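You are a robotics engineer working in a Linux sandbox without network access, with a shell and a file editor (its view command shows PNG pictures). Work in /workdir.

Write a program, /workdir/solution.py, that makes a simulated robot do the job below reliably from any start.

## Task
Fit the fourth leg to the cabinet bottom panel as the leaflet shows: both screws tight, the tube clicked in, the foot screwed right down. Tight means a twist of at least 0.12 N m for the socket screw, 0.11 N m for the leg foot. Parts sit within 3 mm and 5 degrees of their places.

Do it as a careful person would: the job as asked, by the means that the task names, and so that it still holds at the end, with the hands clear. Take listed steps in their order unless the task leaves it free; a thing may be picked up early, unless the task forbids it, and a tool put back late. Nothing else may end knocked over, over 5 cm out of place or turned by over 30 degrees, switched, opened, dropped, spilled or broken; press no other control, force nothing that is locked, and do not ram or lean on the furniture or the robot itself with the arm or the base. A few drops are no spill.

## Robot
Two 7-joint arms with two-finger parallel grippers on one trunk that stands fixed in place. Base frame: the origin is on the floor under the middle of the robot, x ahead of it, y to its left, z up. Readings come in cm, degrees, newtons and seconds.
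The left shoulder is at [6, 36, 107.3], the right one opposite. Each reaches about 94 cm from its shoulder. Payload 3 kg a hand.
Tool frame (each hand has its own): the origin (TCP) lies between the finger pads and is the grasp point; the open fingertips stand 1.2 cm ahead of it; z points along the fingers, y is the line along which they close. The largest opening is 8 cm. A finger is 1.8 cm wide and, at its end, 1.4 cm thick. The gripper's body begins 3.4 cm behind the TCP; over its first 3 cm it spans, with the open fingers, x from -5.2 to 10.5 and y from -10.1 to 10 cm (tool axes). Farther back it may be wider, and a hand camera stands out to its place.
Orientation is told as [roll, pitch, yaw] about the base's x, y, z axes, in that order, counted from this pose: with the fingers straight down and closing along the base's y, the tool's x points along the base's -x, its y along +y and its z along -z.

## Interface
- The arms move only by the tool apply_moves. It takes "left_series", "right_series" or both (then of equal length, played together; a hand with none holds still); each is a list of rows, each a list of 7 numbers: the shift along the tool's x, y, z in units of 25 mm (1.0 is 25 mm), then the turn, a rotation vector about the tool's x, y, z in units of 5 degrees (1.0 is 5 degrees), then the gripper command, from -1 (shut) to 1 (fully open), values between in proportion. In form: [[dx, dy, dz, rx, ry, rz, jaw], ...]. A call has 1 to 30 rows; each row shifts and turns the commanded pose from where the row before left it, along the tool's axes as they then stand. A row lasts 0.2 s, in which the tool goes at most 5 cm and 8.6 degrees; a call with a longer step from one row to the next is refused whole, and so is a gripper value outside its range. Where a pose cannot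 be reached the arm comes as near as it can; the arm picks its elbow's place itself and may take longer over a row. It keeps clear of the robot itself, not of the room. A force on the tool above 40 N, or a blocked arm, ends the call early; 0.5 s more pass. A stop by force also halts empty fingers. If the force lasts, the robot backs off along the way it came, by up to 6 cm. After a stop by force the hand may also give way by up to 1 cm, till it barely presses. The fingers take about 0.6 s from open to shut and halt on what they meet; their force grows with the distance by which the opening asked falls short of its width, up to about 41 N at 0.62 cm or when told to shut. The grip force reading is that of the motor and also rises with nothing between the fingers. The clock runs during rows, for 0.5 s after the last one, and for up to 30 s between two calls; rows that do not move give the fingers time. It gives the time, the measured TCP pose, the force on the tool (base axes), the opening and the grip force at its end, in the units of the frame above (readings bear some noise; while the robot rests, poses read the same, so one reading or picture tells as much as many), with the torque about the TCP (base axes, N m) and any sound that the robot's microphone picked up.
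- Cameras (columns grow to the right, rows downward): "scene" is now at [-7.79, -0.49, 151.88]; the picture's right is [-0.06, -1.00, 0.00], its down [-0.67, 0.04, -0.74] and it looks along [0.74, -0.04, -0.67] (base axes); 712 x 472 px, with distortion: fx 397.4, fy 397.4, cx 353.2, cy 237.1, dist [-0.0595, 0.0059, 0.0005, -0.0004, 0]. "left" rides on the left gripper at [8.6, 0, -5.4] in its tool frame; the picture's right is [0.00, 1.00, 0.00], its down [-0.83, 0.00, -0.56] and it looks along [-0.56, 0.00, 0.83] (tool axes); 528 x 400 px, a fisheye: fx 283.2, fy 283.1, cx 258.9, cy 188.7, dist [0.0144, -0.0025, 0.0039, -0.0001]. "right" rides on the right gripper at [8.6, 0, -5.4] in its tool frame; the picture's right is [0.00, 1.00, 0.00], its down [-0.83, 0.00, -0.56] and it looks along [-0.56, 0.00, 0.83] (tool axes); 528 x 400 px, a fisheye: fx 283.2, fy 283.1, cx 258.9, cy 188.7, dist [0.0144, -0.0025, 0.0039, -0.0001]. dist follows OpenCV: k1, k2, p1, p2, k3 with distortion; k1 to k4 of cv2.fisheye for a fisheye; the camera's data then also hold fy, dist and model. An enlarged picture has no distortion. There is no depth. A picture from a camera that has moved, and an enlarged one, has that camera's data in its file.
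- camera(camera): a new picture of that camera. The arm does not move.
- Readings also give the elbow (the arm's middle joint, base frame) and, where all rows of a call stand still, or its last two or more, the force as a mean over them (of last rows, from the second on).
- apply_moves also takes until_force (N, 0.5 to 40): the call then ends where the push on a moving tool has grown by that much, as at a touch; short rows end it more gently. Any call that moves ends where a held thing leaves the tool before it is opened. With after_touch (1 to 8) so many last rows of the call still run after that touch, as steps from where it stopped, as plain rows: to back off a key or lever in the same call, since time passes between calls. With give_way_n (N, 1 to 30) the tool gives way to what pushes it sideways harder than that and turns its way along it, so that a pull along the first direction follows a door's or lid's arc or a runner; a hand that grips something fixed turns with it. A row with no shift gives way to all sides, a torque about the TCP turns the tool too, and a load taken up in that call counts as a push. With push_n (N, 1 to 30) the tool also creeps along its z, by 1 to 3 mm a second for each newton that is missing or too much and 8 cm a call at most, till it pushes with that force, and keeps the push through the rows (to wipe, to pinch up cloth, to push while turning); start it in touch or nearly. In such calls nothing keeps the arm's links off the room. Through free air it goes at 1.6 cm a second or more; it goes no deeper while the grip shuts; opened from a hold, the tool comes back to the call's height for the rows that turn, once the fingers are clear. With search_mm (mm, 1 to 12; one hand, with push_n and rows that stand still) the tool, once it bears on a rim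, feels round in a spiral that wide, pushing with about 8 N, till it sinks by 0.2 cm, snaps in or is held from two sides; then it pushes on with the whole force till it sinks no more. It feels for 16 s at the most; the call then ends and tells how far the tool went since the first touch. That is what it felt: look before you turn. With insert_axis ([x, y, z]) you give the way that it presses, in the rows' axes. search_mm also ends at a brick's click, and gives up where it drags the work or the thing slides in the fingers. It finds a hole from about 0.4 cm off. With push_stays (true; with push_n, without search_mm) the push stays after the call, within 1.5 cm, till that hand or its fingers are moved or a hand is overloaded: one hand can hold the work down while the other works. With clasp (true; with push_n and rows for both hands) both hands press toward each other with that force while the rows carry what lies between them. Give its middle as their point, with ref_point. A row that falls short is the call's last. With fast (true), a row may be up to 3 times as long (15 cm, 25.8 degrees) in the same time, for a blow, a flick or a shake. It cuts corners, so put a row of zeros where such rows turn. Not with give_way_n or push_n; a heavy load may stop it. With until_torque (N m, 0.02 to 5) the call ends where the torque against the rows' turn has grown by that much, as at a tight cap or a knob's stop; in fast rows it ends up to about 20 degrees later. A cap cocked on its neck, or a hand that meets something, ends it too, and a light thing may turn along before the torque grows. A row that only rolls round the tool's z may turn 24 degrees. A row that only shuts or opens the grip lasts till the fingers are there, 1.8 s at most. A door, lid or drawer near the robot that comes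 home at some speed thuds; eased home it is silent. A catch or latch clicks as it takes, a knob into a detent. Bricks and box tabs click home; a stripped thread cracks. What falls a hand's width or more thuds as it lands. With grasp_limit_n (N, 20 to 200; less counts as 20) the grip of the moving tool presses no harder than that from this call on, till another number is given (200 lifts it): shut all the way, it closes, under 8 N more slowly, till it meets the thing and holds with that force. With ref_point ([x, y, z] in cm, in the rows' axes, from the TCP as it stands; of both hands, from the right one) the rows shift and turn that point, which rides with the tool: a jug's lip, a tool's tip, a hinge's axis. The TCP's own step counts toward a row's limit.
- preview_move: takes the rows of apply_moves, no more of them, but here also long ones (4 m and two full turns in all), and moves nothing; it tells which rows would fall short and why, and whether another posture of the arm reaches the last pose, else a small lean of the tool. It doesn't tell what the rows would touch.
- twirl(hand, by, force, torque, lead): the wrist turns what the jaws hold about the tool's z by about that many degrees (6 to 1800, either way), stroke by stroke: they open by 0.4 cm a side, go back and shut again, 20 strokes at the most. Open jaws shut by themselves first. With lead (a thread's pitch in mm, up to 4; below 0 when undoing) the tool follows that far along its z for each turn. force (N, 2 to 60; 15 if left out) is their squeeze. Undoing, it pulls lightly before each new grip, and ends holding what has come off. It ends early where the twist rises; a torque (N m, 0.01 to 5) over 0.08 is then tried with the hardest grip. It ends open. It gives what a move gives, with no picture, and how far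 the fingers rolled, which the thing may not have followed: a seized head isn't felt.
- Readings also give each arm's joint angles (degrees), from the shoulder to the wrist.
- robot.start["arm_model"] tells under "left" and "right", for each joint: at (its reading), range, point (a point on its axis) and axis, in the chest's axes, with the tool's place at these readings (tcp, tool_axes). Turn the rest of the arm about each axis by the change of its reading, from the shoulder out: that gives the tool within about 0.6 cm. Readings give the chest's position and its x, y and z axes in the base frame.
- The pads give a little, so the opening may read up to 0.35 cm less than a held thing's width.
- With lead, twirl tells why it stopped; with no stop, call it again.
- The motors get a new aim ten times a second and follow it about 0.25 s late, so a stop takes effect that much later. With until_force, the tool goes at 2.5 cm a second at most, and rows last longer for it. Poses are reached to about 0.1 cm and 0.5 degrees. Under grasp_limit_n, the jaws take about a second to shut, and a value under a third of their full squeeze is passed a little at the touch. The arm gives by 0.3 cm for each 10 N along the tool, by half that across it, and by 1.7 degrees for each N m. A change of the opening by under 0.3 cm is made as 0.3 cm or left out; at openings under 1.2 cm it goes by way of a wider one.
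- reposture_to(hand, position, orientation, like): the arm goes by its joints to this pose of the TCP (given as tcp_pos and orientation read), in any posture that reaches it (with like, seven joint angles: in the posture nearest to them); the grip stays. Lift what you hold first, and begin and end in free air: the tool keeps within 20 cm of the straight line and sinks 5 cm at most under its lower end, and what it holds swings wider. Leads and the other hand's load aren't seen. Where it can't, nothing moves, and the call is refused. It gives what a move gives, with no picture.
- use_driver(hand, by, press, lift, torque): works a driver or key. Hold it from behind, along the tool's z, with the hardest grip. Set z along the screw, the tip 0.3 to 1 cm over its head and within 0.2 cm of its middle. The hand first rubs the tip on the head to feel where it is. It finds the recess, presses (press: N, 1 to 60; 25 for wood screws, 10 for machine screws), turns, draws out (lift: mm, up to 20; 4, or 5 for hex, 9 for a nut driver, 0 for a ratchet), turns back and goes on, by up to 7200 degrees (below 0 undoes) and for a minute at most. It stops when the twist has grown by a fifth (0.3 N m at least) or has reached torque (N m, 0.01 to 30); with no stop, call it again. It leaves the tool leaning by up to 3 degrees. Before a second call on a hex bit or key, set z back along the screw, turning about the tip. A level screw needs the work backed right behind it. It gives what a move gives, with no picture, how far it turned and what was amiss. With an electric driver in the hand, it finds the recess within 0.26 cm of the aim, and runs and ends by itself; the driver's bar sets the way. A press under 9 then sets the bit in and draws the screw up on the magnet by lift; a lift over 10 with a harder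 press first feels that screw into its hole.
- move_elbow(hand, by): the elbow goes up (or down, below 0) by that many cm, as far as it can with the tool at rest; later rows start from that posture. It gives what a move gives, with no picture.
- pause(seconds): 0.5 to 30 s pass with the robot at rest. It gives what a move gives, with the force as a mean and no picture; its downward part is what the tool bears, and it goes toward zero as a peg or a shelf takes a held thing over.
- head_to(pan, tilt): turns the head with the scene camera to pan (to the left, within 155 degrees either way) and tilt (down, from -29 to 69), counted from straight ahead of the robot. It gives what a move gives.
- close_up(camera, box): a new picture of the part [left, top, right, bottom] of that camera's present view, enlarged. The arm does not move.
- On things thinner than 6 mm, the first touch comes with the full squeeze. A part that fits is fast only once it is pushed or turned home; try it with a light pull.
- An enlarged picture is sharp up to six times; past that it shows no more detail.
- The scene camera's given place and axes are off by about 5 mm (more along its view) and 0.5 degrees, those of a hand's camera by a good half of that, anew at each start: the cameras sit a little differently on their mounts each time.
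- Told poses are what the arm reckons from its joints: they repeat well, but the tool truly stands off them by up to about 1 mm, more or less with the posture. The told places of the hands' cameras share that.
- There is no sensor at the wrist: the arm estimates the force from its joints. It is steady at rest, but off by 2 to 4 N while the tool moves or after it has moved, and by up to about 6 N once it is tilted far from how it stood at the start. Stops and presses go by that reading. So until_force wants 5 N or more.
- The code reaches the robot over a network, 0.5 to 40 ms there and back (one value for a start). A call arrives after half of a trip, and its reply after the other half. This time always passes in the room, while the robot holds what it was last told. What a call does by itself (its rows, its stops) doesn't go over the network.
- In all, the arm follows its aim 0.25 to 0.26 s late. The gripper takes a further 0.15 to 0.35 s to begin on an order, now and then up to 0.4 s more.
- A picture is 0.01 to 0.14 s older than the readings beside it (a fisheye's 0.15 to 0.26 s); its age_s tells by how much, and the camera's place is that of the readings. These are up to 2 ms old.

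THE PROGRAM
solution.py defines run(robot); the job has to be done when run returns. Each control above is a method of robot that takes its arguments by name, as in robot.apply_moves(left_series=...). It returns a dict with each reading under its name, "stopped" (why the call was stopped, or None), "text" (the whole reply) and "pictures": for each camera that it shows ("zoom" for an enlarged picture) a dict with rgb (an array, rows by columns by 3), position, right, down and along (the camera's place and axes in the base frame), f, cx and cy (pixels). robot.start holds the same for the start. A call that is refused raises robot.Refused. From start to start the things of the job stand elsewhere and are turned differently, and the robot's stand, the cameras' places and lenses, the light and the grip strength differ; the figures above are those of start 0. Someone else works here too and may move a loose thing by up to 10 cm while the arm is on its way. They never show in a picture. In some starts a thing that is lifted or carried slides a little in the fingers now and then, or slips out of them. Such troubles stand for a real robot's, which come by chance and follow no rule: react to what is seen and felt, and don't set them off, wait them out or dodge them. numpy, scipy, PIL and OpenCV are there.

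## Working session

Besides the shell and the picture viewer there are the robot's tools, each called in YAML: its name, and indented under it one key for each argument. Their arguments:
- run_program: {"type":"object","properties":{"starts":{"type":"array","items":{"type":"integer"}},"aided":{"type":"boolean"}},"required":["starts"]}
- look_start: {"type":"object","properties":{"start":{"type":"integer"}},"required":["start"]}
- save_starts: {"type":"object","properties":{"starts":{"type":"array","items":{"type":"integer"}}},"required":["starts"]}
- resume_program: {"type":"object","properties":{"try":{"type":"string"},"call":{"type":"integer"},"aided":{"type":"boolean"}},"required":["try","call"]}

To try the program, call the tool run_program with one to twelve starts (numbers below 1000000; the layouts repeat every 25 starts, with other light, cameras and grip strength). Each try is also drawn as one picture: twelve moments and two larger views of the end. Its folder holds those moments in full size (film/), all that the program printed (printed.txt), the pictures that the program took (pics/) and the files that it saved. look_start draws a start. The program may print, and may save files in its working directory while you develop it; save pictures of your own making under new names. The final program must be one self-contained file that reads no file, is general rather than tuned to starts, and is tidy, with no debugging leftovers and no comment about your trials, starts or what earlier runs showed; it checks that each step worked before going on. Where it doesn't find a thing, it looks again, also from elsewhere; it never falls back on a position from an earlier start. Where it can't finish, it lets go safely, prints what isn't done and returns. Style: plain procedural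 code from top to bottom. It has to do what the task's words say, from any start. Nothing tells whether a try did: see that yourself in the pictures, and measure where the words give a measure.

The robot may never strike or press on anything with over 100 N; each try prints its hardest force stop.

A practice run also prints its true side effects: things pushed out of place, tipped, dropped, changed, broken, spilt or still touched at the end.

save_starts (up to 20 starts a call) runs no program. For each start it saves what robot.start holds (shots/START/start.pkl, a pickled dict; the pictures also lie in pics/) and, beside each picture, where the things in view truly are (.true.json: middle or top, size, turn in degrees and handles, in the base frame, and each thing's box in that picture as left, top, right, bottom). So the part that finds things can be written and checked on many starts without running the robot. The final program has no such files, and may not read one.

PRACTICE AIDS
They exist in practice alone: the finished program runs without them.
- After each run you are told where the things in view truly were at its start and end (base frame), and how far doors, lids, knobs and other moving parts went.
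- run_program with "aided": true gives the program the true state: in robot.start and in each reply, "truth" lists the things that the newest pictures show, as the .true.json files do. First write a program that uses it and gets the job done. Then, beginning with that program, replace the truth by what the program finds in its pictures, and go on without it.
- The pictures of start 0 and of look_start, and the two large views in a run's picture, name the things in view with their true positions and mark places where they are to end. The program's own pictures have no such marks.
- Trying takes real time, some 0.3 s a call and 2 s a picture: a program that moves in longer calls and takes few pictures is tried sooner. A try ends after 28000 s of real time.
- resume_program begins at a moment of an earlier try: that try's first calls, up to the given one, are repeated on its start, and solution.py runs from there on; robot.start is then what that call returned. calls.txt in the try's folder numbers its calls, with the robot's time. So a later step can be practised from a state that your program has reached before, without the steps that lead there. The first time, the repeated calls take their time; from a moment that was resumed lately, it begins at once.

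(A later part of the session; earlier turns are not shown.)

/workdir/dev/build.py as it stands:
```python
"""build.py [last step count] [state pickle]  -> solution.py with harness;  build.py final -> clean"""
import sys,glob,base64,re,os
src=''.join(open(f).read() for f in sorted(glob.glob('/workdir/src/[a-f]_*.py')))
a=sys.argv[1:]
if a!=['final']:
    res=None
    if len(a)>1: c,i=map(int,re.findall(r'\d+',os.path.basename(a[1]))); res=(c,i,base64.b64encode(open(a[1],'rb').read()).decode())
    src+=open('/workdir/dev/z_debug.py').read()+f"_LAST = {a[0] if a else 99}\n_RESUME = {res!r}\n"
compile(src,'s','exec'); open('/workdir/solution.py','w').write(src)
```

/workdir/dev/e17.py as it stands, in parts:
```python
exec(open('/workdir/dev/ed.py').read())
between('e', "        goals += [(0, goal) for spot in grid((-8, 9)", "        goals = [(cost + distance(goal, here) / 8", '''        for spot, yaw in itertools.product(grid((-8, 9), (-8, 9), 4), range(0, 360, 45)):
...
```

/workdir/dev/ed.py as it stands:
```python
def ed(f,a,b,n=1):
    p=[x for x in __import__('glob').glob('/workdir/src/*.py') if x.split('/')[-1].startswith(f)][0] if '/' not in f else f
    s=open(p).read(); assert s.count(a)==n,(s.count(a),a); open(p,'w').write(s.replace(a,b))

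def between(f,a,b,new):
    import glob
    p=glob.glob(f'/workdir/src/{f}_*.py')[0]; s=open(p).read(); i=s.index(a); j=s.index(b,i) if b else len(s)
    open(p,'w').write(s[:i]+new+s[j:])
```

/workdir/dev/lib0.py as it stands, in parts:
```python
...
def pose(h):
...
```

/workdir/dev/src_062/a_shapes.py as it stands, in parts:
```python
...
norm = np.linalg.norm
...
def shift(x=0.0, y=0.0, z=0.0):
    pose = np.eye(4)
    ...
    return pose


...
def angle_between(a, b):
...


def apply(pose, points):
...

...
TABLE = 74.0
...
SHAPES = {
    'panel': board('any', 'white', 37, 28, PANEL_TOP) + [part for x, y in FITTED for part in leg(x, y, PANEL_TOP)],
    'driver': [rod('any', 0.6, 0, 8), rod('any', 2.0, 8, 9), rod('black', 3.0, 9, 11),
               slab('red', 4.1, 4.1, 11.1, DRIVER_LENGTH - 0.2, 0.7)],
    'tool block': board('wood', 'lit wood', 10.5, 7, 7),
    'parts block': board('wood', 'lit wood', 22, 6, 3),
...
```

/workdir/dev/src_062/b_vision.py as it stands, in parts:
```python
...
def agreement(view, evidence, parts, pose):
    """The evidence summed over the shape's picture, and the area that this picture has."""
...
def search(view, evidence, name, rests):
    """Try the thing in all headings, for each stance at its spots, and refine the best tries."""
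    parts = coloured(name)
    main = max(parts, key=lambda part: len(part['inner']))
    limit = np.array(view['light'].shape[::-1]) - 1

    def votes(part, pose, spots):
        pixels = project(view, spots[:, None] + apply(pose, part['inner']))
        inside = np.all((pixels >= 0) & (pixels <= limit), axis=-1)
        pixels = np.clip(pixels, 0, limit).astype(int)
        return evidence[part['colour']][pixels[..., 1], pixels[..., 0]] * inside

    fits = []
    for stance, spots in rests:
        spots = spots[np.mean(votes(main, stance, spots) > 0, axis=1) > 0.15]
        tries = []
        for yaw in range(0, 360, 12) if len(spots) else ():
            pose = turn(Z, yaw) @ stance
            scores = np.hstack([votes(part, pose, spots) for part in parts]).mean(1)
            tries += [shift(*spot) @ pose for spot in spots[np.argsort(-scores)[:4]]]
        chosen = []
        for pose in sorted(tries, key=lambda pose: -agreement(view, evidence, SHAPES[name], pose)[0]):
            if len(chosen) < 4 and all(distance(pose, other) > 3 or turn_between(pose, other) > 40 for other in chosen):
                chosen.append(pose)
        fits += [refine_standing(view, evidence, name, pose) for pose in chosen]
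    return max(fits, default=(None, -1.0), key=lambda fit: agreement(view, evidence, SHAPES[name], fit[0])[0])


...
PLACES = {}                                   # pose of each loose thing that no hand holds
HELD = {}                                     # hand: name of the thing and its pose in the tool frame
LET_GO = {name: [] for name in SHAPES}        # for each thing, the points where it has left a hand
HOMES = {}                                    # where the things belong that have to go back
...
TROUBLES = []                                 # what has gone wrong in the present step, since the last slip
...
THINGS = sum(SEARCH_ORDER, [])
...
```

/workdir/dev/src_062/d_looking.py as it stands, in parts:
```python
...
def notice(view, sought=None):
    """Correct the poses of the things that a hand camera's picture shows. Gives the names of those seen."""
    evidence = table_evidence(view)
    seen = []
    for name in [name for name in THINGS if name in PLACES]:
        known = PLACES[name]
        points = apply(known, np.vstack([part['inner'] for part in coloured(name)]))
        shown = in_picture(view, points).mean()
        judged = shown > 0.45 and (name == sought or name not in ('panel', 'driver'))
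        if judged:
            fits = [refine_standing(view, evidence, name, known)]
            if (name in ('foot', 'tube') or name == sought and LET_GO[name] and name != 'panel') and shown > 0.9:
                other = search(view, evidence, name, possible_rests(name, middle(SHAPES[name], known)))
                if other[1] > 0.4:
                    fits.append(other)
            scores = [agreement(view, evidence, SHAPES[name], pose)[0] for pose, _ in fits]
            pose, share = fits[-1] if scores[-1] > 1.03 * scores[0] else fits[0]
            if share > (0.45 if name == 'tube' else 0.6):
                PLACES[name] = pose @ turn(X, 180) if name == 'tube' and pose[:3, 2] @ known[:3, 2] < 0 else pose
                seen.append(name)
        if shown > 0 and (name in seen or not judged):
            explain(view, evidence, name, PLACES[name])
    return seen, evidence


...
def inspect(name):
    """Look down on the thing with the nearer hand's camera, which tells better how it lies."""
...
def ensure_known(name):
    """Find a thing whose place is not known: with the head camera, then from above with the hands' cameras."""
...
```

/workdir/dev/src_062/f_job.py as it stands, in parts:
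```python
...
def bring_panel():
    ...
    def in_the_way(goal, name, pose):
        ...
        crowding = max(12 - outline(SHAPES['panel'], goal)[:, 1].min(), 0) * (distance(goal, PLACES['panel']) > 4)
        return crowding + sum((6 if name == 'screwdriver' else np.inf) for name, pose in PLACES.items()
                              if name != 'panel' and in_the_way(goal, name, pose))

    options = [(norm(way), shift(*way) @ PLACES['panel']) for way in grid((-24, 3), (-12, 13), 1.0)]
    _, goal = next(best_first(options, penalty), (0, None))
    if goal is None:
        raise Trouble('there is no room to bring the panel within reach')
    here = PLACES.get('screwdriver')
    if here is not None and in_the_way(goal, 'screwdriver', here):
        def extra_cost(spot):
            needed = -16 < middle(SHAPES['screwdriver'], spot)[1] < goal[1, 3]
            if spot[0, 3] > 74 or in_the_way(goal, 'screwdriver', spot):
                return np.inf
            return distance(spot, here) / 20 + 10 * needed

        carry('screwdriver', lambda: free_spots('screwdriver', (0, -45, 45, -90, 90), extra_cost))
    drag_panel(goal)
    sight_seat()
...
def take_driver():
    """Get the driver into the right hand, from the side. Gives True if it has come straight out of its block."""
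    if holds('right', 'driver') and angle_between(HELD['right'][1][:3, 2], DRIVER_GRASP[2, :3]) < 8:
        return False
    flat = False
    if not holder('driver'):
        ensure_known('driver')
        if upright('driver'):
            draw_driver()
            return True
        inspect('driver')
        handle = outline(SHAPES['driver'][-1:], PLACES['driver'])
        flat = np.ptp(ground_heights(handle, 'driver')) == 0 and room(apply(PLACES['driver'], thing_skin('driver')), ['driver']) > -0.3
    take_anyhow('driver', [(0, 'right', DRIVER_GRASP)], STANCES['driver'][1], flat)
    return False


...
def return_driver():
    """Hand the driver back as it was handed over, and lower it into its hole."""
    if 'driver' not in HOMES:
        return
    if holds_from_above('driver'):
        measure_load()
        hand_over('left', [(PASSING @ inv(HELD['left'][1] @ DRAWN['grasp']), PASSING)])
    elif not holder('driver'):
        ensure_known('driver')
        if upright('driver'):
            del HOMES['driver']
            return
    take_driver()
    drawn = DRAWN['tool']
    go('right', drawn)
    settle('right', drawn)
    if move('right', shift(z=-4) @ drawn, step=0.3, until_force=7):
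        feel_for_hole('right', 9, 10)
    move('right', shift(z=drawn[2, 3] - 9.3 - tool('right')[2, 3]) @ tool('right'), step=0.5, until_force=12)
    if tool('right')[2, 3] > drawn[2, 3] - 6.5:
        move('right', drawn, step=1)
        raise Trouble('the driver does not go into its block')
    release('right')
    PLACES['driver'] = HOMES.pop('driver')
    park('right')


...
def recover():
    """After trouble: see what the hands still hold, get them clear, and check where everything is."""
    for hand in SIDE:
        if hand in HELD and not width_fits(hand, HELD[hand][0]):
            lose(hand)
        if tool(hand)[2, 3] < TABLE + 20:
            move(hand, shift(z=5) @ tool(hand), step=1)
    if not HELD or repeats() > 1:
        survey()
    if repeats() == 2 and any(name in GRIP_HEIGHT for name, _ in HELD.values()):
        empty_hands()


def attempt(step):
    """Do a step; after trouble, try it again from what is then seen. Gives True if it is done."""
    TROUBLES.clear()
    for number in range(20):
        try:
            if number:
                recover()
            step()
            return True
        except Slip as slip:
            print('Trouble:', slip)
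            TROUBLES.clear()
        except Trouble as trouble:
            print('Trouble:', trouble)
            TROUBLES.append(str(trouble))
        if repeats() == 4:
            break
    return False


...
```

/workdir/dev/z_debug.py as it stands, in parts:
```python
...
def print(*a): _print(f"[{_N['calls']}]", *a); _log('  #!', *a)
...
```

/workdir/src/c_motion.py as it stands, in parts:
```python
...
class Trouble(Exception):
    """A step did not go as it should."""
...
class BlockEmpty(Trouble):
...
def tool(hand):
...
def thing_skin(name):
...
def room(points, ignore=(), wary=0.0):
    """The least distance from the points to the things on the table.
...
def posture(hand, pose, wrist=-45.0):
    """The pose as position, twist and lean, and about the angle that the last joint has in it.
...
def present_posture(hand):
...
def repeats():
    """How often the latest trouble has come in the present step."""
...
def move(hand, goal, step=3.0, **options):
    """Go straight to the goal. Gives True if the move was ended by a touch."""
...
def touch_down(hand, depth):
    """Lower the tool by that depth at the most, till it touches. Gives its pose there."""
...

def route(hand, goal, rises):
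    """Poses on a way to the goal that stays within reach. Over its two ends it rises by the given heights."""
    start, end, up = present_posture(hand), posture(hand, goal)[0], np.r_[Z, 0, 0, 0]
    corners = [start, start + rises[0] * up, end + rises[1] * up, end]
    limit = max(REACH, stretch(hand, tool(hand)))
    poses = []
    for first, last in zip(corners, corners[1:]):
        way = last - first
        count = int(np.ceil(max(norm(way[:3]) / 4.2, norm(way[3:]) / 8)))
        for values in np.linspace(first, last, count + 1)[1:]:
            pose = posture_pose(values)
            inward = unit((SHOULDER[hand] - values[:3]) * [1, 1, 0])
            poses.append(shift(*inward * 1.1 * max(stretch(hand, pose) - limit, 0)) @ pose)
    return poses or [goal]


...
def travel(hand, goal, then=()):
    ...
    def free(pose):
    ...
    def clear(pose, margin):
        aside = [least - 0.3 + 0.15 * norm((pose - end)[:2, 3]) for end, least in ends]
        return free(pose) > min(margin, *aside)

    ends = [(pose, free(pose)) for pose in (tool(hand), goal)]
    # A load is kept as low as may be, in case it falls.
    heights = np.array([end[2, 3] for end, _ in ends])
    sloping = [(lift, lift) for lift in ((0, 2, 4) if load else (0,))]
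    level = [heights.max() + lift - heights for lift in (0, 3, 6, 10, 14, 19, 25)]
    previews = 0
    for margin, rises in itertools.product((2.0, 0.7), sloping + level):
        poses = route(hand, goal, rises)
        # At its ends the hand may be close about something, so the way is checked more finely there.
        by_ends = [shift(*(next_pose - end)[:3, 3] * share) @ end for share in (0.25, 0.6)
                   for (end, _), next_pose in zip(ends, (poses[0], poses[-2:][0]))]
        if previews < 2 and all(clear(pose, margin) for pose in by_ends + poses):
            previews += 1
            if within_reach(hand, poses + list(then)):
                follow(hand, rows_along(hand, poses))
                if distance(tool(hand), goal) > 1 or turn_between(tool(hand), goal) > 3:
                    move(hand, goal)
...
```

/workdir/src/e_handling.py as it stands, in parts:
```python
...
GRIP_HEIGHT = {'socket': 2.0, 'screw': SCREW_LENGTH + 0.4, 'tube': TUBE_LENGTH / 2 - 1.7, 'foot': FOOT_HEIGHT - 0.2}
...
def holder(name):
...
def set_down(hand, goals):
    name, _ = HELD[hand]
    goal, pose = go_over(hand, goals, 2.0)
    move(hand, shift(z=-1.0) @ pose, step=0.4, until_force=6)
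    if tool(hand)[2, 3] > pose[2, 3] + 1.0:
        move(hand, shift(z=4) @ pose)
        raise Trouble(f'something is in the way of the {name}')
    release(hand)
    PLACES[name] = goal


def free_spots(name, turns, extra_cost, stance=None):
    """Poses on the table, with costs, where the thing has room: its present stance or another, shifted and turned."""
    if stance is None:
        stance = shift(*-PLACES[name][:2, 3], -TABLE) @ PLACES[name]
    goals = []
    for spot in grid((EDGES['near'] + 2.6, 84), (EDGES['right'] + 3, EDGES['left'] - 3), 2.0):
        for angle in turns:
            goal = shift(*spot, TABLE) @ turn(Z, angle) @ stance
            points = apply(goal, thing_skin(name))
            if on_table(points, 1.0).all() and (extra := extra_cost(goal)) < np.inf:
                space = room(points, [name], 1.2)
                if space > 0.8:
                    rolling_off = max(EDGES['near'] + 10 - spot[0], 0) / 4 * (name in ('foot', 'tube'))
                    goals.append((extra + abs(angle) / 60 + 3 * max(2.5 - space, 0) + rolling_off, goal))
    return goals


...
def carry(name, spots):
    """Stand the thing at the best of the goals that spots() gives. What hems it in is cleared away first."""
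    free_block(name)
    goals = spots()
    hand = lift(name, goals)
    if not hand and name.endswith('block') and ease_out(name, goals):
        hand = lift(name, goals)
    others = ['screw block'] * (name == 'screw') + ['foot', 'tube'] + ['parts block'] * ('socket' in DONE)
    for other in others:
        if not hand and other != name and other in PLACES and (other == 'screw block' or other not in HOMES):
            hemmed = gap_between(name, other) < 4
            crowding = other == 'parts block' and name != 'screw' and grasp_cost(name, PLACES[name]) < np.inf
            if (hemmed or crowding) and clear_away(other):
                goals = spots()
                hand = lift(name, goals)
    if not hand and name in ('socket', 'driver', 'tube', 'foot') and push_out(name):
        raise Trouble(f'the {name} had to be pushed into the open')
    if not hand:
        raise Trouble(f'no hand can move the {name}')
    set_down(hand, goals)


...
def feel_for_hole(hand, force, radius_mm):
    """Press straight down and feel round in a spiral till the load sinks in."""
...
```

```bash
cd /workdir; python3 - <<'E'
exec(open('/workdir/dev/ed.py').read())
ed('b','''    fits = []
    for stance, spots in rests:
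        spots = spots[np.mean(''','''    def score(fit):
        sunk_in = name in ('socket', 'foot', 'tube') and room(apply(fit[0], thing_skin(name)), ['socket', 'foot', 'tube']) < -1
        return agreement(view, evidence, SHAPES[name], fit[0])[0] * (0.7 if sunk_in else 1)

    fits = []
    for stance, spots in rests:
        spots = spots[np.mean(''')
ed('b','''    return max(fits, default=(None, -1.0), key=lambda fit: agreement(view, evidence, SHAPES[name], fit[0])[0])''','''    return max(fits, default=(None, -1.0), key=score)''')
ed('b','''    """Try the thing in all headings, for each stance at its spots, and refine the best tries."""''','''    """Try the thing in all headings, for each stance at its spots, and refine the best tries.

    A pose that would have a small part sunk into another thing counts for less.
    """''')
ed('d','''        judged = shown > 0.45 and (name == sought or name not in ('panel', 'driver'))
''','''        steep = angle_between(view['pose'][:3, 3] - points.mean(0), Z) < 63
        judged = shown > 0.45 and (name == sought or steep and name not in ('panel', 'driver'))
''')
ed('d','''            if (name in ('foot', 'tube') or name == sought and LET_GO[name] and name != 'panel') and shown > 0.9:
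''','''            doubted = name == sought and (LET_GO[name] or name == 'socket' and TROUBLES) and name != 'panel'
            if (name in ('foot', 'tube') or doubted) and shown > 0.9:
''')
ed('e','''    if not hand:
        raise Trouble(f'no hand can move the {name}')''','''    if not hand:
        if name in THINGS:
            inspect(name)
        raise Trouble(f'no hand can move the {name}')''')
ed('e','''    if stance is None:
        stance = shift(*-PLACES[name][:2, 3], -TABLE) @ PLACES[name]
''','''    if stance is None:
        here = PLACES[name] if name in PLACES else HOMES[name]
        stance = shift(*-here[:2, 3], -TABLE) @ here
''')
ed('f','''    here = PLACES.get('screwdriver')
    if here is not None and in_the_way(goal, 'screwdriver', here):
''','''    if not holder('screwdriver'):
        ensure_known('screwdriver')
    here = PLACES.get('screwdriver', HOMES.get('screwdriver'))
    if holder('screwdriver') or in_the_way(goal, 'screwdriver', here):
''')
ed('e','''    if tool(hand)[2, 3] > pose[2, 3] + 1.0:
''','''    # A long load may hang lower than it is thought to, so a second try takes an earlier touch for the table.
    if tool(hand)[2, 3] > pose[2, 3] + 1.0 + 1.2 * repeats():
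''')
ed('f','''    if move('right', shift(z=-4) @ drawn, step=0.3, until_force=7):
        feel_for_hole('right', 9, 10)
''','''    if touch_down('right', 5.5)[2, 3] > drawn[2, 3] - 4.8:
        feel_for_hole('right', 9, 10)
''')
ed('f','''any(name in GRIP_HEIGHT for name, _ in HELD.values()):''','''not holder('driver'):''')
ed('f','''        except Trouble as trouble:
            print('Trouble:', trouble)
            TROUBLES.append(str(trouble))
''','''        except Trouble as trouble:
            print('Trouble:', trouble)
            TROUBLES.append(str(trouble))
        except KeyError as name:
            print('Trouble: lost track of', name)
            TROUBLES.append(str(name))
''')
ed('c','''def route(hand, goal, rises):
    """Poses on a way to the goal that stays within reach. Over its two ends it rises by the given heights."""
    start, end, up = present_posture(hand), posture(hand, goal)[0], np.r_[Z, 0, 0, 0]
    corners = [start, start + rises[0] * up, end + rises[1] * up, end]
''','''def route(hand, goal, rises, aside):
    """Poses on a way to the goal that stays within reach. Over its two ends it rises by the given heights, at first aslant."""
    start, end = present_posture(hand), posture(hand, goal)[0]
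    corners = [start, start + np.r_[aside, rises[0], 0, 0, 0], end + np.r_[0, 0, rises[1], 0, 0, 0], end]
''')
ed('c','''    previews = 0
    for margin, rises in itertools.product((2.0, 0.7), sloping + level):
        poses = route(hand, goal, rises)
''','''    ways = list(itertools.product((2.0, 0.7), sloping + level, [(0, 0)]))
    ways += [(0.7, level[4], aside) for aside in ((-5, 0), (5, 0), (0, -5), (0, 5))]
    previews = 0
    for margin, rises, aside in ways:
        poses = route(hand, goal, rises, aside)
''')
ed('c','''        aside = [least - 0.3 + 0.15 * norm((pose - end)[:2, 3]) for end, least in ends]
        return free(pose) > min(margin, *aside)''','''        near_ends = [least - 0.3 + 0.15 * norm((pose - end)[:2, 3]) for end, least in ends]
        return free(pose) > min(margin, *near_ends)''')
E
sed -i 's/route(hand,shift(z=2)@pose,rises)/route(hand,shift(z=2)@pose,rises,(0,0))/' /tmp/w.py; ls dev; cat dev/test_survey.py 2>/dev/null | head -40
```

```text
b.sh
build.py
data.py
dr.sh
e1.py
e10.py
e11.py
e12.py
e13.py
e14.py
e15.py
e16.py
e17.py
e2.py
e3.py
e4.py
e5.py
e6.py
e7.py
e8.py
e9.py
ed.py
final_065.py
fk.py
footcases.pkl
ik.py
lg.sh
lib.py
lib0.py
m1.py
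mkstate.py
mock.py
ortho.py
p1.py
plot.py
pops.py
raw.py
sheet.py
slides.py
src_054
src_062
t1.py
t10.py
t11.py
t12.py
t13.py
t14.py
t15.py
t16.py
t17.py
t18.py
t19.py
t2.py
t20.py
t21.py
t22.py
t3.py
t30.py
t31.py
t32.py
t33.py
t34.py
t35.py
t36.py
t37.py
t38.py
t39.py
t4.py
t40.py
t5.py
t50.py
t51.py
t52.py
t53.py
t54.py
t55.py
t56.py
t6.py
t7.py
t8.py
t9.py
tr.py
v1.py
v2.py
v2b.py
v3.py
worlds.pkl
x1.py
x2.py
z_debug.py
zs.py
```

```bash
cd /workdir; python3 dev/build.py 99
```

```text
(no output)
```

run_program:
  starts: [1010,1002,212,214,215,216,217,218,219,220,221,222]
  aided: true

```text
start 1010: the program ran to its end; ended at 926 s after 661 calls; force stops 0; side effects: none; picture: runs/067_start1010/film.png
truly, at the start (base frame, cm): cabinet bottom panel middle [84.1, 32.5, 80.1], turned -88.0 degrees; leg socket middle [67.9, -5.1, 77.8], turned -95.0 degrees; socket screw middle [78.2, 0.7, 77.2], turned 82.0 degrees; socket screw middle [77.5, -4.3, 77.2], turned 82.0 degrees; leg tube middle [81.2, -27.5, 75.7], turned -17.0 degrees; leg foot middle [72.3, -15.9, 75.8], turned -34.0 degrees; leg parts block middle [67.4, -11.1, 75.5], turned -95.0 degrees; cross screwdriver middle [60.6, 26.7, 75.5], turned -87.0 degrees; screw block middle [77.8, -1.8, 75.5], turned -98.0 degrees; electric cross screwdriver middle [89.4, -9.0, 89.9], turned -90.0 degrees; way bar (green end pushed in: it drives in; red: o middle [88.9, -9.0, 84.8], slid to 0.5 (shut -0.5, open 0.5); electric cross screwdriver shaft middle [89.5, -9.0, 79.5], turned to 0.0 degrees (shut 0.0, open 360.0); tool block middle [89.5, -9.0, 77.5], turned -90.0 degrees
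truly, at the end (base frame, cm): cabinet bottom panel middle [84.0, 32.5, 80.1], turned -89.0 degrees; leg socket middle [75.3, 20.3, 76.7], turned -87.0 degrees; leg tube middle [75.3, 20.3, 80.2], turned -127.0 degrees; leg foot middle [75.3, 20.3, 84.2], turned -7.0 degrees; cross screwdriver middle [60.6, 26.7, 75.5], turned -87.0 degrees
truly, parts that move: way bar (green end pushed in: it drives in; red: o slides from -5 (shut) to 5 (open) mm: 5 at the start, 5 to 5 on the way, 5 at the end; electric cross screwdriver shaft turns from 0 (shut) to 360 (open) degrees: 0 at the start, -4691.1 to 0 on the way, -4691.1 at the end
[63] Trouble: the screw block slipped out of the left hand
[97] Trouble: the screw slipped out of the left hand
[177] Trouble: the screw slipped out of the left hand
[230] Trouble: the screw slipped out of the left hand
[293] Trouble: the screw slipped out of the left hand
[323] Trouble: the screw slipped out of the left hand
[661] The leg is fitted.

start 1002: the program ran to its end; ended at 756 s after 445 calls; force stops 0; side effects: none; picture: runs/067_start1002/film.png
truly, at the start (base frame, cm): cabinet bottom panel middle [84.5, 25.3, 80.1], turned 92.0 degrees; leg socket middle [70.3, -23.0, 77.8], turned -91.0 degrees; socket screw middle [70.2, -6.0, 77.2], turned 75.0 degrees; socket screw middle [68.9, -10.9, 77.2], turned 75.0 degrees; leg tube middle [79.8, -19.9, 75.7], turned -36.0 degrees; leg foot middle [61.9, -32.6, 76.0], turned -15.0 degrees; electric cross screwdriver middle [89.4, -24.0, 89.9], turned -90.0 degrees; cross screwdriver middle [63.5, 11.4, 75.5], turned -99.0 degrees; leg parts block middle [70.2, -29.0, 75.5], turned -91.0 degrees; way bar (green end pushed in: it drives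 in; red: o middle [88.9, -24.0, 84.8], slid to 0.5 (shut -0.5, open 0.5); screw block middle [69.5, -8.5, 75.5], turned -105.0 degrees; electric cross screwdriver shaft middle [89.5, -24.0, 79.5], turned to 0.0 degrees (shut 0.0, open 360.0); tool block middle [89.5, -24.0, 77.5], turned -90.0 degrees
truly, at the end (base frame, cm): cabinet bottom panel middle [84.0, 25.6, 80.1], turned 90.0 degrees; leg socket middle [92.9, 37.6, 76.7], turned -90.0 degrees; socket screw middle [93.0, 40.9, 75.7], turned 149.0 degrees; socket screw middle [93.0, 34.3, 75.7], turned 150.0 degrees; leg tube middle [92.9, 37.6, 80.2], turned -76.0 degrees; leg foot middle [92.9, 37.6, 84.2], turned -21.0 degrees
truly, parts that move: way bar (green end pushed in: it drives in; red: o slides from -5 (shut) to 5 (open) mm: 5 at the start, 5 to 5 on the way, 5 at the end; electric cross screwdriver shaft turns from 0 (shut) to 360 (open) degrees: 0 at the start, -4751.6 to 0 on the way, -4751.6 at the end
[265] Trouble: the right hand finds no place to go to
[266] Trouble: the right hand finds no place to go to
[445] The leg is fitted.

start 212: the program ran to its end; ended at 654 s after 406 calls; force stops 0; side effects: none; picture: runs/067_start212/film.png
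truly, at the start (base frame, cm): cabinet bottom panel middle [83.4, 22.9, 80.1], turned -99.0 degrees; leg socket middle [64.2, -12.7, 77.8], turned -102.0 degrees; socket screw middle [78.2, -3.7, 77.2], turned 77.0 degrees; socket screw middle [77.0, -8.5, 77.2], turned 77.0 degrees; leg tube middle [79.5, -18.9, 75.7], turned 38.0 degrees; leg foot middle [75.4, -27.3, 76.0], turned -168.0 degrees; leg parts block middle [62.9, -18.6, 75.5], turned -102.0 degrees; cross screwdriver middle [60.8, 31.8, 75.5], turned -80.0 degrees; electric cross screwdriver middle [89.4, -14.0, 89.9], turned -90.0 degrees; way bar (green end pushed in: it drives in; red: o middle [88.9, -14.0, 84.8], slid to 0.5 (shut -0.5, open 0.5); screw block middle [77.6, -6.1, 75.5], turned -103.0 degrees; electric cross screwdriver shaft middle [89.5, -14.0, 79.5], turned to 0.0 degrees (shut 0.0, open 360.0); tool block middle [89.5, -14.0, 77.5], turned -90.0 degrees
truly, at the end (base frame, cm): cabinet bottom panel middle [83.4, 22.9, 80.1], turned -99.0 degrees; leg socket middle [72.7, 12.4, 76.7], turned -99.0 degrees; leg tube middle [72.7, 12.4, 80.2], turned -59.0 degrees; leg foot middle [72.7, 12.4, 84.2], turned -163.0 degrees; cross screwdriver middle [60.8, 31.8, 75.5], turned -80.0 degrees
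truly, parts that move: way bar (green end pushed in: it drives in; red: o slides from -5 (shut) to 5 (open) mm: 5 at the start, 5 to 5 on the way, 5 at the end; electric cross screwdriver shaft turns from 0 (shut) to 360 (open) degrees: 0 at the start, -5142.5 to 0 on the way, -5142.5 at the end
[67] Trouble: the screw block slipped out of the right hand
[406] The leg is fitted.

start 214: the program ran to its end; ended at 866 s after 548 calls; force stops 0; side effects: none; picture: runs/067_start214/film.png
truly, at the start (base frame, cm): cabinet bottom panel middle [83.7, 18.2, 80.1], turned -86.0 degrees; leg socket middle [62.0, -12.5, 77.8], turned -69.0 degrees; socket screw middle [78.3, -7.1, 77.2], turned 81.0 degrees; socket screw middle [77.4, -12.0, 77.2], turned 81.0 degrees; leg tube middle [76.6, -23.5, 75.7], turned -143.0 degrees; leg foot middle [64.1, -32.0, 76.0], turned 17.0 degrees; cross screwdriver middle [60.9, 20.4, 75.5], turned -86.0 degrees; leg parts block middle [64.1, -18.1, 75.5], turned -69.0 degrees; electric cross screwdriver middle [89.4, -14.0, 89.9], turned -90.0 degrees; way bar (green end pushed in: it drives in; red: o middle [88.9, -14.0, 84.8], slid to 0.5 (shut -0.5, open 0.5); screw block middle [77.9, -9.6, 75.5], turned -99.0 degrees; tool block middle [89.5, -14.0, 77.5], turned -90.0 degrees
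truly, at the end (base frame, cm): cabinet bottom panel middle [83.3, 18.6, 80.1], turned -86.0 degrees; leg socket middle [75.1, 6.0, 76.7], turned 93.0 degrees; socket screw middle [75.3, 2.7, 75.7], turned -71.0 degrees; socket screw middle [74.9, 9.3, 75.7], turned 168.0 degrees; leg tube middle [75.1, 6.0, 80.2], turned -137.0 degrees; leg foot middle [75.1, 6.0, 84.2], turned 8.0 degrees
truly, parts that move: way bar (green end pushed in: it drives in; red: o slides from -5 (shut) to 5 (open) mm: 5 at the start, 5 to 5 on the way, 5 at the end; electric cross screwdriver shaft turns from 0 (shut) to 360 (open) degrees: 0 at the start, -5199.5 to 0 on the way, -5199.5 at the end
[150] Trouble: the screw slipped out of the left hand
[380] Trouble: the tube slipped out of the right hand
[404] Trouble: the tube slipped out of the right hand
[548] The leg is fitted.

start 215: the program ran to its end; ended at 1016 s after 672 calls; force stops 0; side effects: none; picture: runs/067_start215/film.png
truly, at the start (base frame, cm): cabinet bottom panel middle [82.0, 24.9, 80.1], turned 91.0 degrees; leg socket middle [68.9, -6.3, 77.8], turned -94.0 degrees; socket screw middle [79.7, -2.5, 77.2], turned 78.0 degrees; socket screw middle [78.7, -7.4, 77.2], turned 78.0 degrees; leg tube middle [80.7, -15.9, 77.7], turned 59.0 degrees; leg foot middle [72.9, -19.9, 75.8], turned -156.0 degrees; cross screwdriver middle [59.1, 30.1, 75.5], turned -92.0 degrees; leg parts block middle [68.4, -12.3, 75.5], turned -94.0 degrees; electric cross screwdriver middle [89.4, -14.0, 89.9], turned -90.0 degrees; way bar (green end pushed in: it drives in; red: o middle [88.9, -14.0, 84.8], slid to 0.5 (shut -0.5, open 0.5); screw block middle [79.2, -4.9, 75.5], turned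 -102.0 degrees
truly, at the end (base frame, cm): cabinet bottom panel middle [82.4, 24.9, 80.1], turned 90.0 degrees; leg socket middle [91.3, 37.0, 76.7], turned -90.0 degrees; socket screw middle [91.3, 33.7, 75.7], turned 106.0 degrees; socket screw middle [91.3, 40.3, 75.7], turned 50.0 degrees; leg tube middle [91.3, 37.0, 80.2], turned 64.0 degrees; leg foot middle [91.3, 37.0, 84.2], turned -158.0 degrees; cross screwdriver middle [58.2, 30.1, 75.5], turned -93.0 degrees
truly, parts that move: way bar (green end pushed in: it drives in; red: o slides from -5 (shut) to 5 (open) mm: 5 at the start, 5 to 5 on the way, 5 at the end; electric cross screwdriver shaft turns from 0 (shut) to 360 (open) degrees: 0 at the start, -5018.2 to 0 on the way, -5018.2 at the end
[119] Trouble: the screw slipped out of the left hand
[466] Trouble: the parts block slipped out of the right hand
[484] Trouble: the foot had to be pushed into the open
[502] Trouble: the foot slipped out of the right hand
[541] Trouble: the foot slipped out of the left hand
[619] Trouble: the parts block slipped out of the right hand
[672] The leg is fitted.

start 216: the program ran to its end; ended at 770 s after 450 calls; force stops 0; side effects: none; picture: runs/067_start216/film.png
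truly, at the start (base frame, cm): cabinet bottom panel middle [84.4, 19.3, 80.1], turned 99.0 degrees; leg socket middle [64.8, -12.2, 77.8], turned -100.0 degrees; socket screw middle [80.6, -7.3, 77.2], turned 116.0 degrees; socket screw middle [82.8, -11.8, 77.2], turned 116.0 degrees; leg tube middle [80.5, -41.6, 75.7], turned 145.0 degrees; leg foot middle [69.4, -42.4, 76.0], turned 93.0 degrees; leg parts block middle [63.7, -18.1, 75.5], turned -100.0 degrees; cross screwdriver middle [61.8, 9.4, 75.5], turned -91.0 degrees; electric cross screwdriver middle [89.4, -24.0, 89.9], turned -90.0 degrees; way bar (green end pushed in: it drives in; red: o middle [88.9, -24.0, 84.8], slid to 0.5 (shut -0.5, open 0.5); electric cross screwdriver shaft middle [89.5, -24.0, 79.5], turned to 0.0 degrees (shut 0.0, open 360.0); tool block middle [89.5, -24.0, 77.5], turned -90.0 degrees; screw block middle [81.7, -9.6, 75.5], turned -64.0 degrees
truly, at the end (base frame, cm): cabinet bottom panel middle [84.3, 19.9, 80.1], turned 99.0 degrees; leg socket middle [91.4, 33.1, 76.7], turned -81.0 degrees; socket screw middle [90.9, 36.4, 75.7], turned 155.0 degrees; socket screw middle [91.9, 29.9, 75.7], turned -137.0 degrees; leg tube middle [91.4, 33.1, 80.2], turned -90.0 degrees; leg foot middle [91.4, 33.1, 84.2], turned 111.0 degrees
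truly, parts that move: way bar (green end pushed in: it drives in; red: o slides from -5 (shut) to 5 (open) mm: 5 at the start, 5 to 5 on the way, 5 at the end; electric cross screwdriver shaft turns from 0 (shut) to 360 (open) degrees: 0 at the start, -4849.8 to 0 on the way, -4849.8 at the end
[450] The leg is fitted.

start 217: the program ran to its end; ended at 642 s after 394 calls; force stops 0; side effects: none; picture: runs/067_start217/film.png
truly, at the start (base frame, cm): cabinet bottom panel middle [82.1, 17.4, 80.1], turned -97.0 degrees; leg socket middle [67.6, -19.6, 77.8], turned -103.0 degrees; socket screw middle [79.5, -11.2, 77.2], turned 100.0 degrees; socket screw middle [80.4, -16.2, 77.2], turned 100.0 degrees; leg tube middle [82.6, -31.2, 75.7], turned 169.0 degrees; leg foot middle [64.7, -39.2, 75.8], turned 25.0 degrees; leg parts block middle [66.2, -25.5, 75.5], turned -103.0 degrees; cross screwdriver middle [61.6, 22.0, 75.5], turned -96.0 degrees; electric cross screwdriver middle [89.4, -19.0, 89.9], turned -90.0 degrees; way bar (green end pushed in: it drives in; red: o middle [88.9, -19.0, 84.8], slid to 0.5 (shut -0.5, open 0.5); screw block middle [79.9, -13.7, 75.5], turned -80.0 degrees; electric cross screwdriver shaft middle [89.5, -19.0, 79.5], turned to 0.0 degrees (shut 0.0, open 360.0); tool block middle [89.5, -19.0, 77.5], turned -90.0 degrees
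truly, at the end (base frame, cm): cabinet bottom panel middle [82.0, 17.4, 80.1], turned -97.0 degrees; leg socket middle [71.6, 6.5, 76.7], turned -97.0 degrees; socket screw middle [71.3, 3.3, 75.7], turned 167.0 degrees; socket screw middle [72.1, 9.8, 75.7], turned 172.0 degrees; leg tube middle [71.6, 6.5, 80.2], turned -24.0 degrees; leg foot middle [71.6, 6.5, 84.2], turned 79.0 degrees
truly, parts that move: way bar (green end pushed in: it drives in; red: o slides from -5 (shut) to 5 (open) mm: 5 at the start, 5 to 5 on the way, 5 at the end; electric cross screwdriver shaft turns from 0 (shut) to 360 (open) degrees: 0 at the start, -4960.1 to 0 on the way, -4960.1 at the end
[394] The leg is fitted.

start 218: the program ran to its end; ended at 643 s after 377 calls; force stops 0; side effects: none; picture: runs/067_start218/film.png
truly, at the start (base frame, cm): cabinet bottom panel middle [84.0, 18.5, 80.1], turned -100.0 degrees; leg socket middle [62.2, -9.7, 77.8], turned -80.0 degrees; socket screw middle [74.6, -6.6, 77.2], turned 91.0 degrees; socket screw middle [74.7, -11.6, 77.2], turned 91.0 degrees; leg tube middle [72.5, -26.3, 75.7], turned -129.0 degrees; leg foot middle [66.2, -29.1, 76.0], turned 83.0 degrees; leg parts block middle [63.2, -15.6, 75.5], turned -80.0 degrees; cross screwdriver middle [60.3, 20.6, 75.5], turned -87.0 degrees; electric cross screwdriver middle [89.4, -19.0, 89.9], turned -90.0 degrees; screw block middle [74.6, -9.1, 75.5], turned -89.0 degrees; way bar (green end pushed in: it drives in; red: o middle [88.9, -19.0, 84.8], slid to 0.5 (shut -0.5, open 0.5); tool block middle [89.5, -19.0, 77.5], turned -90.0 degrees
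truly, at the end (base frame, cm): cabinet bottom panel middle [84.0, 18.5, 80.1], turned -100.0 degrees; leg socket middle [73.1, 8.2, 76.7], turned 80.0 degrees; leg tube middle [73.1, 8.2, 80.2], turned -62.0 degrees; leg foot middle [73.1, 8.2, 84.2], turned 88.0 degrees
truly, parts that move: way bar (green end pushed in: it drives in; red: o slides from -5 (shut) to 5 (open) mm: 5 at the start, 5 to 5 on the way, 5 at the end; electric cross screwdriver shaft turns from 0 (shut) to 360 (open) degrees: 0 at the start, -5118 to 0 on the way, -5118 at the end
[377] The leg is fitted.

start 219: the program ran to its end; ended at 969 s after 594 calls; force stops 0; side effects: none; picture: runs/067_start219/film.png
truly, at the start (base frame, cm): cabinet bottom panel middle [83.3, 22.6, 80.1], turned 80.0 degrees; leg socket middle [69.0, -11.0, 77.8], turned -90.0 degrees; socket screw middle [78.2, -3.1, 77.2], turned 83.0 degrees; socket screw middle [77.6, -8.1, 77.2], turned 83.0 degrees; leg tube middle [79.9, -16.1, 75.7], turned -30.0 degrees; leg foot middle [61.0, -28.4, 76.0], turned -122.0 degrees; leg parts block middle [69.0, -17.0, 75.5], turned -90.0 degrees; electric cross screwdriver middle [89.4, -14.0, 89.9], turned -90.0 degrees; cross screwdriver middle [62.3, 36.3, 75.5], turned -92.0 degrees; way bar (green end pushed in: it drives in; red: o middle [88.9, -14.0, 84.8], slid to 0.5 (shut -0.5, open 0.5); electric cross screwdriver shaft middle [89.5, -14.0, 79.5], turned to 0.0 degrees (shut 0.0, open 360.0); screw block middle [77.9, -5.6, 75.5], turned -97.0 degrees; tool block middle [89.5, -14.0, 77.5], turned -90.0 degrees
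truly, at the end (base frame, cm): cabinet bottom panel middle [83.7, 22.7, 80.1], turned 80.0 degrees; leg socket middle [94.6, 33.0, 76.7], turned -100.0 degrees; socket screw middle [95.2, 36.2, 75.7], turned -155.0 degrees; socket screw middle [94.0, 29.7, 75.7], turned 139.0 degrees; leg tube middle [94.6, 33.0, 80.2], turned -61.0 degrees; leg foot middle [94.6, 33.0, 84.2], turned -42.0 degrees; cross screwdriver middle [62.1, 36.3, 75.5], turned -92.0 degrees
truly, parts that move: way bar (green end pushed in: it drives in; red: o slides from -5 (shut) to 5 (open) mm: 5 at the start, 5 to 5 on the way, 5 at the end; electric cross screwdriver shaft turns from 0 (shut) to 360 (open) degrees: 0 at the start, -4991.3 to 0 on the way, -4991.3 at the end
[368] Trouble: the foot does not keep its place
[398] Trouble: the left hand cannot take the foot
[434] Trouble: the left hand did not get hold of the foot
[447] Trouble: the foot had to be pushed into the open
[461] Trouble: the foot had to be pushed into the open
[594] The leg is fitted.

start 220: the program ran to its end; ended at 650 s after 412 calls; force stops 0; side effects: none; picture: runs/067_start220/film.png
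truly, at the start (base frame, cm): cabinet bottom panel middle [83.9, 28.3, 80.1], turned -93.0 degrees; leg socket middle [65.1, -3.1, 77.8], turned -94.0 degrees; socket screw middle [78.5, 3.8, 77.2], turned 86.0 degrees; socket screw middle [78.2, -1.2, 77.2], turned 86.0 degrees; leg tube middle [79.5, -10.3, 75.7], turned 23.0 degrees; leg foot middle [58.3, -21.0, 75.8], turned 85.0 degrees; cross screwdriver middle [60.4, 33.1, 75.5], turned -90.0 degrees; leg parts block middle [64.7, -9.1, 75.5], turned -94.0 degrees; electric cross screwdriver middle [89.4, -4.0, 89.9], turned -90.0 degrees; screw block middle [78.4, 1.3, 75.5], turned -94.0 degrees; way bar (green end pushed in: it drives in; red: o middle [88.9, -4.0, 84.8], slid to 0.5 (shut -0.5, open 0.5)
truly, at the end (base frame, cm): cabinet bottom panel middle [83.8, 28.4, 80.1], turned -94.0 degrees; leg socket middle [74.1, 17.0, 76.7], turned -94.0 degrees; socket screw middle [73.9, 13.7, 75.7], turned 161.0 degrees; socket screw middle [74.3, 20.3, 75.7], turned 145.0 degrees; leg tube middle [74.1, 17.0, 80.2], turned -135.0 degrees; leg foot middle [74.1, 17.0, 84.2], turned -163.0 degrees; cross screwdriver middle [60.4, 33.1, 75.5], turned -90.0 degrees
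truly, parts that move: way bar (green end pushed in: it drives in; red: o slides from -5 (shut) to 5 (open) mm: 5 at the start, 5 to 5 on the way, 5 at the end; electric cross screwdriver shaft turns from 0 (shut) to 360 (open) degrees: 0 at the start, -4999.8 to 0 on the way, -4999.8 at the end
[318] Trouble: the foot does not show in the fingers as it should
[327] Trouble: the foot does not show in the fingers as it should
[363] Trouble: the foot does not go in
[412] The leg is fitted.

start 221: the program ran to its end; ended at 604 s after 362 calls; force stops 0; side effects: none; picture: runs/067_start221/film.png
truly, at the start (base frame, cm): cabinet bottom panel middle [84.1, 30.2, 80.1], turned -89.0 degrees; leg socket middle [67.9, -5.7, 77.8], turned -87.0 degrees; socket screw middle [81.1, 6.1, 77.2], turned 70.0 degrees; socket screw middle [79.4, 1.4, 77.2], turned 70.0 degrees; leg tube middle [80.1, -15.7, 75.7], turned -63.0 degrees; leg foot middle [62.0, -18.1, 75.9], turned -64.0 degrees; cross screwdriver middle [62.9, 41.1, 75.5], turned -100.0 degrees; leg parts block middle [68.2, -11.7, 75.5], turned -87.0 degrees; electric cross screwdriver middle [89.4, -9.0, 89.9], turned -90.0 degrees; way bar (green end pushed in: it drives in; red: o middle [88.9, -9.0, 84.8], slid to 0.5 (shut -0.5, open 0.5)
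truly, at the end (base frame, cm): cabinet bottom panel middle [84.0, 30.3, 80.1], turned -90.0 degrees; leg socket middle [75.1, 18.2, 76.7], turned -90.0 degrees; socket screw middle [75.1, 14.9, 75.7], turned 149.0 degrees; socket screw middle [75.1, 21.5, 75.7], turned 149.0 degrees; leg tube middle [75.1, 18.2, 80.2], turned -58.0 degrees; leg foot middle [75.1, 18.2, 84.2], turned -24.0 degrees; cross screwdriver middle [62.9, 41.1, 75.5], turned -100.0 degrees
truly, parts that move: way bar (green end pushed in: it drives in; red: o slides from -5 (shut) to 5 (open) mm: 5 at the start, 5 to 5 on the way, 5 at the end; electric cross screwdriver shaft turns from 0 (shut) to 360 (open) degrees: 0 at the start, -5252 to 0 on the way, -5252 at the end
[246] Trouble: the tube has been moved
[362] The leg is fitted.

start 222: the program ran to its end; ended at 883 s after 570 calls; force stops 0; side effects: none; picture: runs/067_start222/film.png
truly, at the start (base frame, cm): cabinet bottom panel middle [83.5, 24.1, 80.1], turned -95.0 degrees; leg socket middle [70.0, -8.4, 77.8], turned -95.0 degrees; socket screw middle [78.3, -11.4, 77.2], turned 87.0 degrees; socket screw middle [78.1, -16.4, 77.2], turned 87.0 degrees; leg tube middle [77.2, -32.1, 75.7], turned -21.0 degrees; leg foot middle [60.1, -21.8, 76.0], turned -133.0 degrees; leg parts block middle [69.6, -14.4, 75.5], turned -95.0 degrees; cross screwdriver middle [60.5, 27.8, 75.5], turned -98.0 degrees; screw block middle [78.2, -13.9, 75.5], turned -93.0 degrees; electric cross screwdriver middle [89.4, -14.0, 89.9], turned -90.0 degrees; way bar (green end pushed in: it drives in; red: o middle [88.9, -14.0, 84.8], slid to 0.5 (shut -0.5, open 0.5); electric cross screwdriver shaft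 middle [89.5, -14.0, 79.5], turned to 0.0 degrees (shut 0.0, open 360.0); tool block middle [89.5, -14.0, 77.5], turned -90.0 degrees
truly, at the end (base frame, cm): cabinet bottom panel middle [83.4, 24.0, 80.1], turned -96.0 degrees; leg socket middle [73.3, 12.9, 76.7], turned -95.0 degrees; socket screw middle [73.0, 9.7, 75.7], turned -141.0 degrees; socket screw middle [73.6, 16.2, 75.7], turned -149.0 degrees; leg tube middle [73.3, 12.9, 80.2], turned -57.0 degrees; leg foot middle [73.3, 12.9, 84.2], turned -115.0 degrees; cross screwdriver middle [60.5, 27.8, 75.5], turned -98.0 degrees
truly, parts that move: way bar (green end pushed in: it drives in; red: o slides from -5 (shut) to 5 (open) mm: 5 at the start, 5 to 5 on the way, 5 at the end; electric cross screwdriver shaft turns from 0 (shut) to 360 (open) degrees: 0 at the start, -5170.5 to 0 on the way, -5170.4 at the end
[102] Trouble: the screw slipped out of the left hand
[127] Trouble: the screw slipped out of the left hand
[570] The leg is fitted.
```

```bash
cd /workdir; ls; wc -l src/*.py; ls runs | tail -30
```

```text
__pycache__
dev
my
pics
runs
shots
solution.py
src
start0
   215 src/a_shapes.py
   474 src/b_vision.py
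   340 src/c_motion.py
   406 src/d_looking.py
   525 src/e_handling.py
   567 src/f_job.py
  2527 total
063_start188
063_start213
064_start188
065_start1000
065_start1001
065_start1002
065_start1003
065_start1004
065_start1005
065_start1006
065_start1007
065_start1008
065_start1009
065_start1010
065_start1011
066_start1001
066_start1002
066_start1010
067_start1002
067_start1010
067_start212
067_start214
067_start215
067_start216
067_start217
067_start218
067_start219
067_start220
067_start221
067_start222
```

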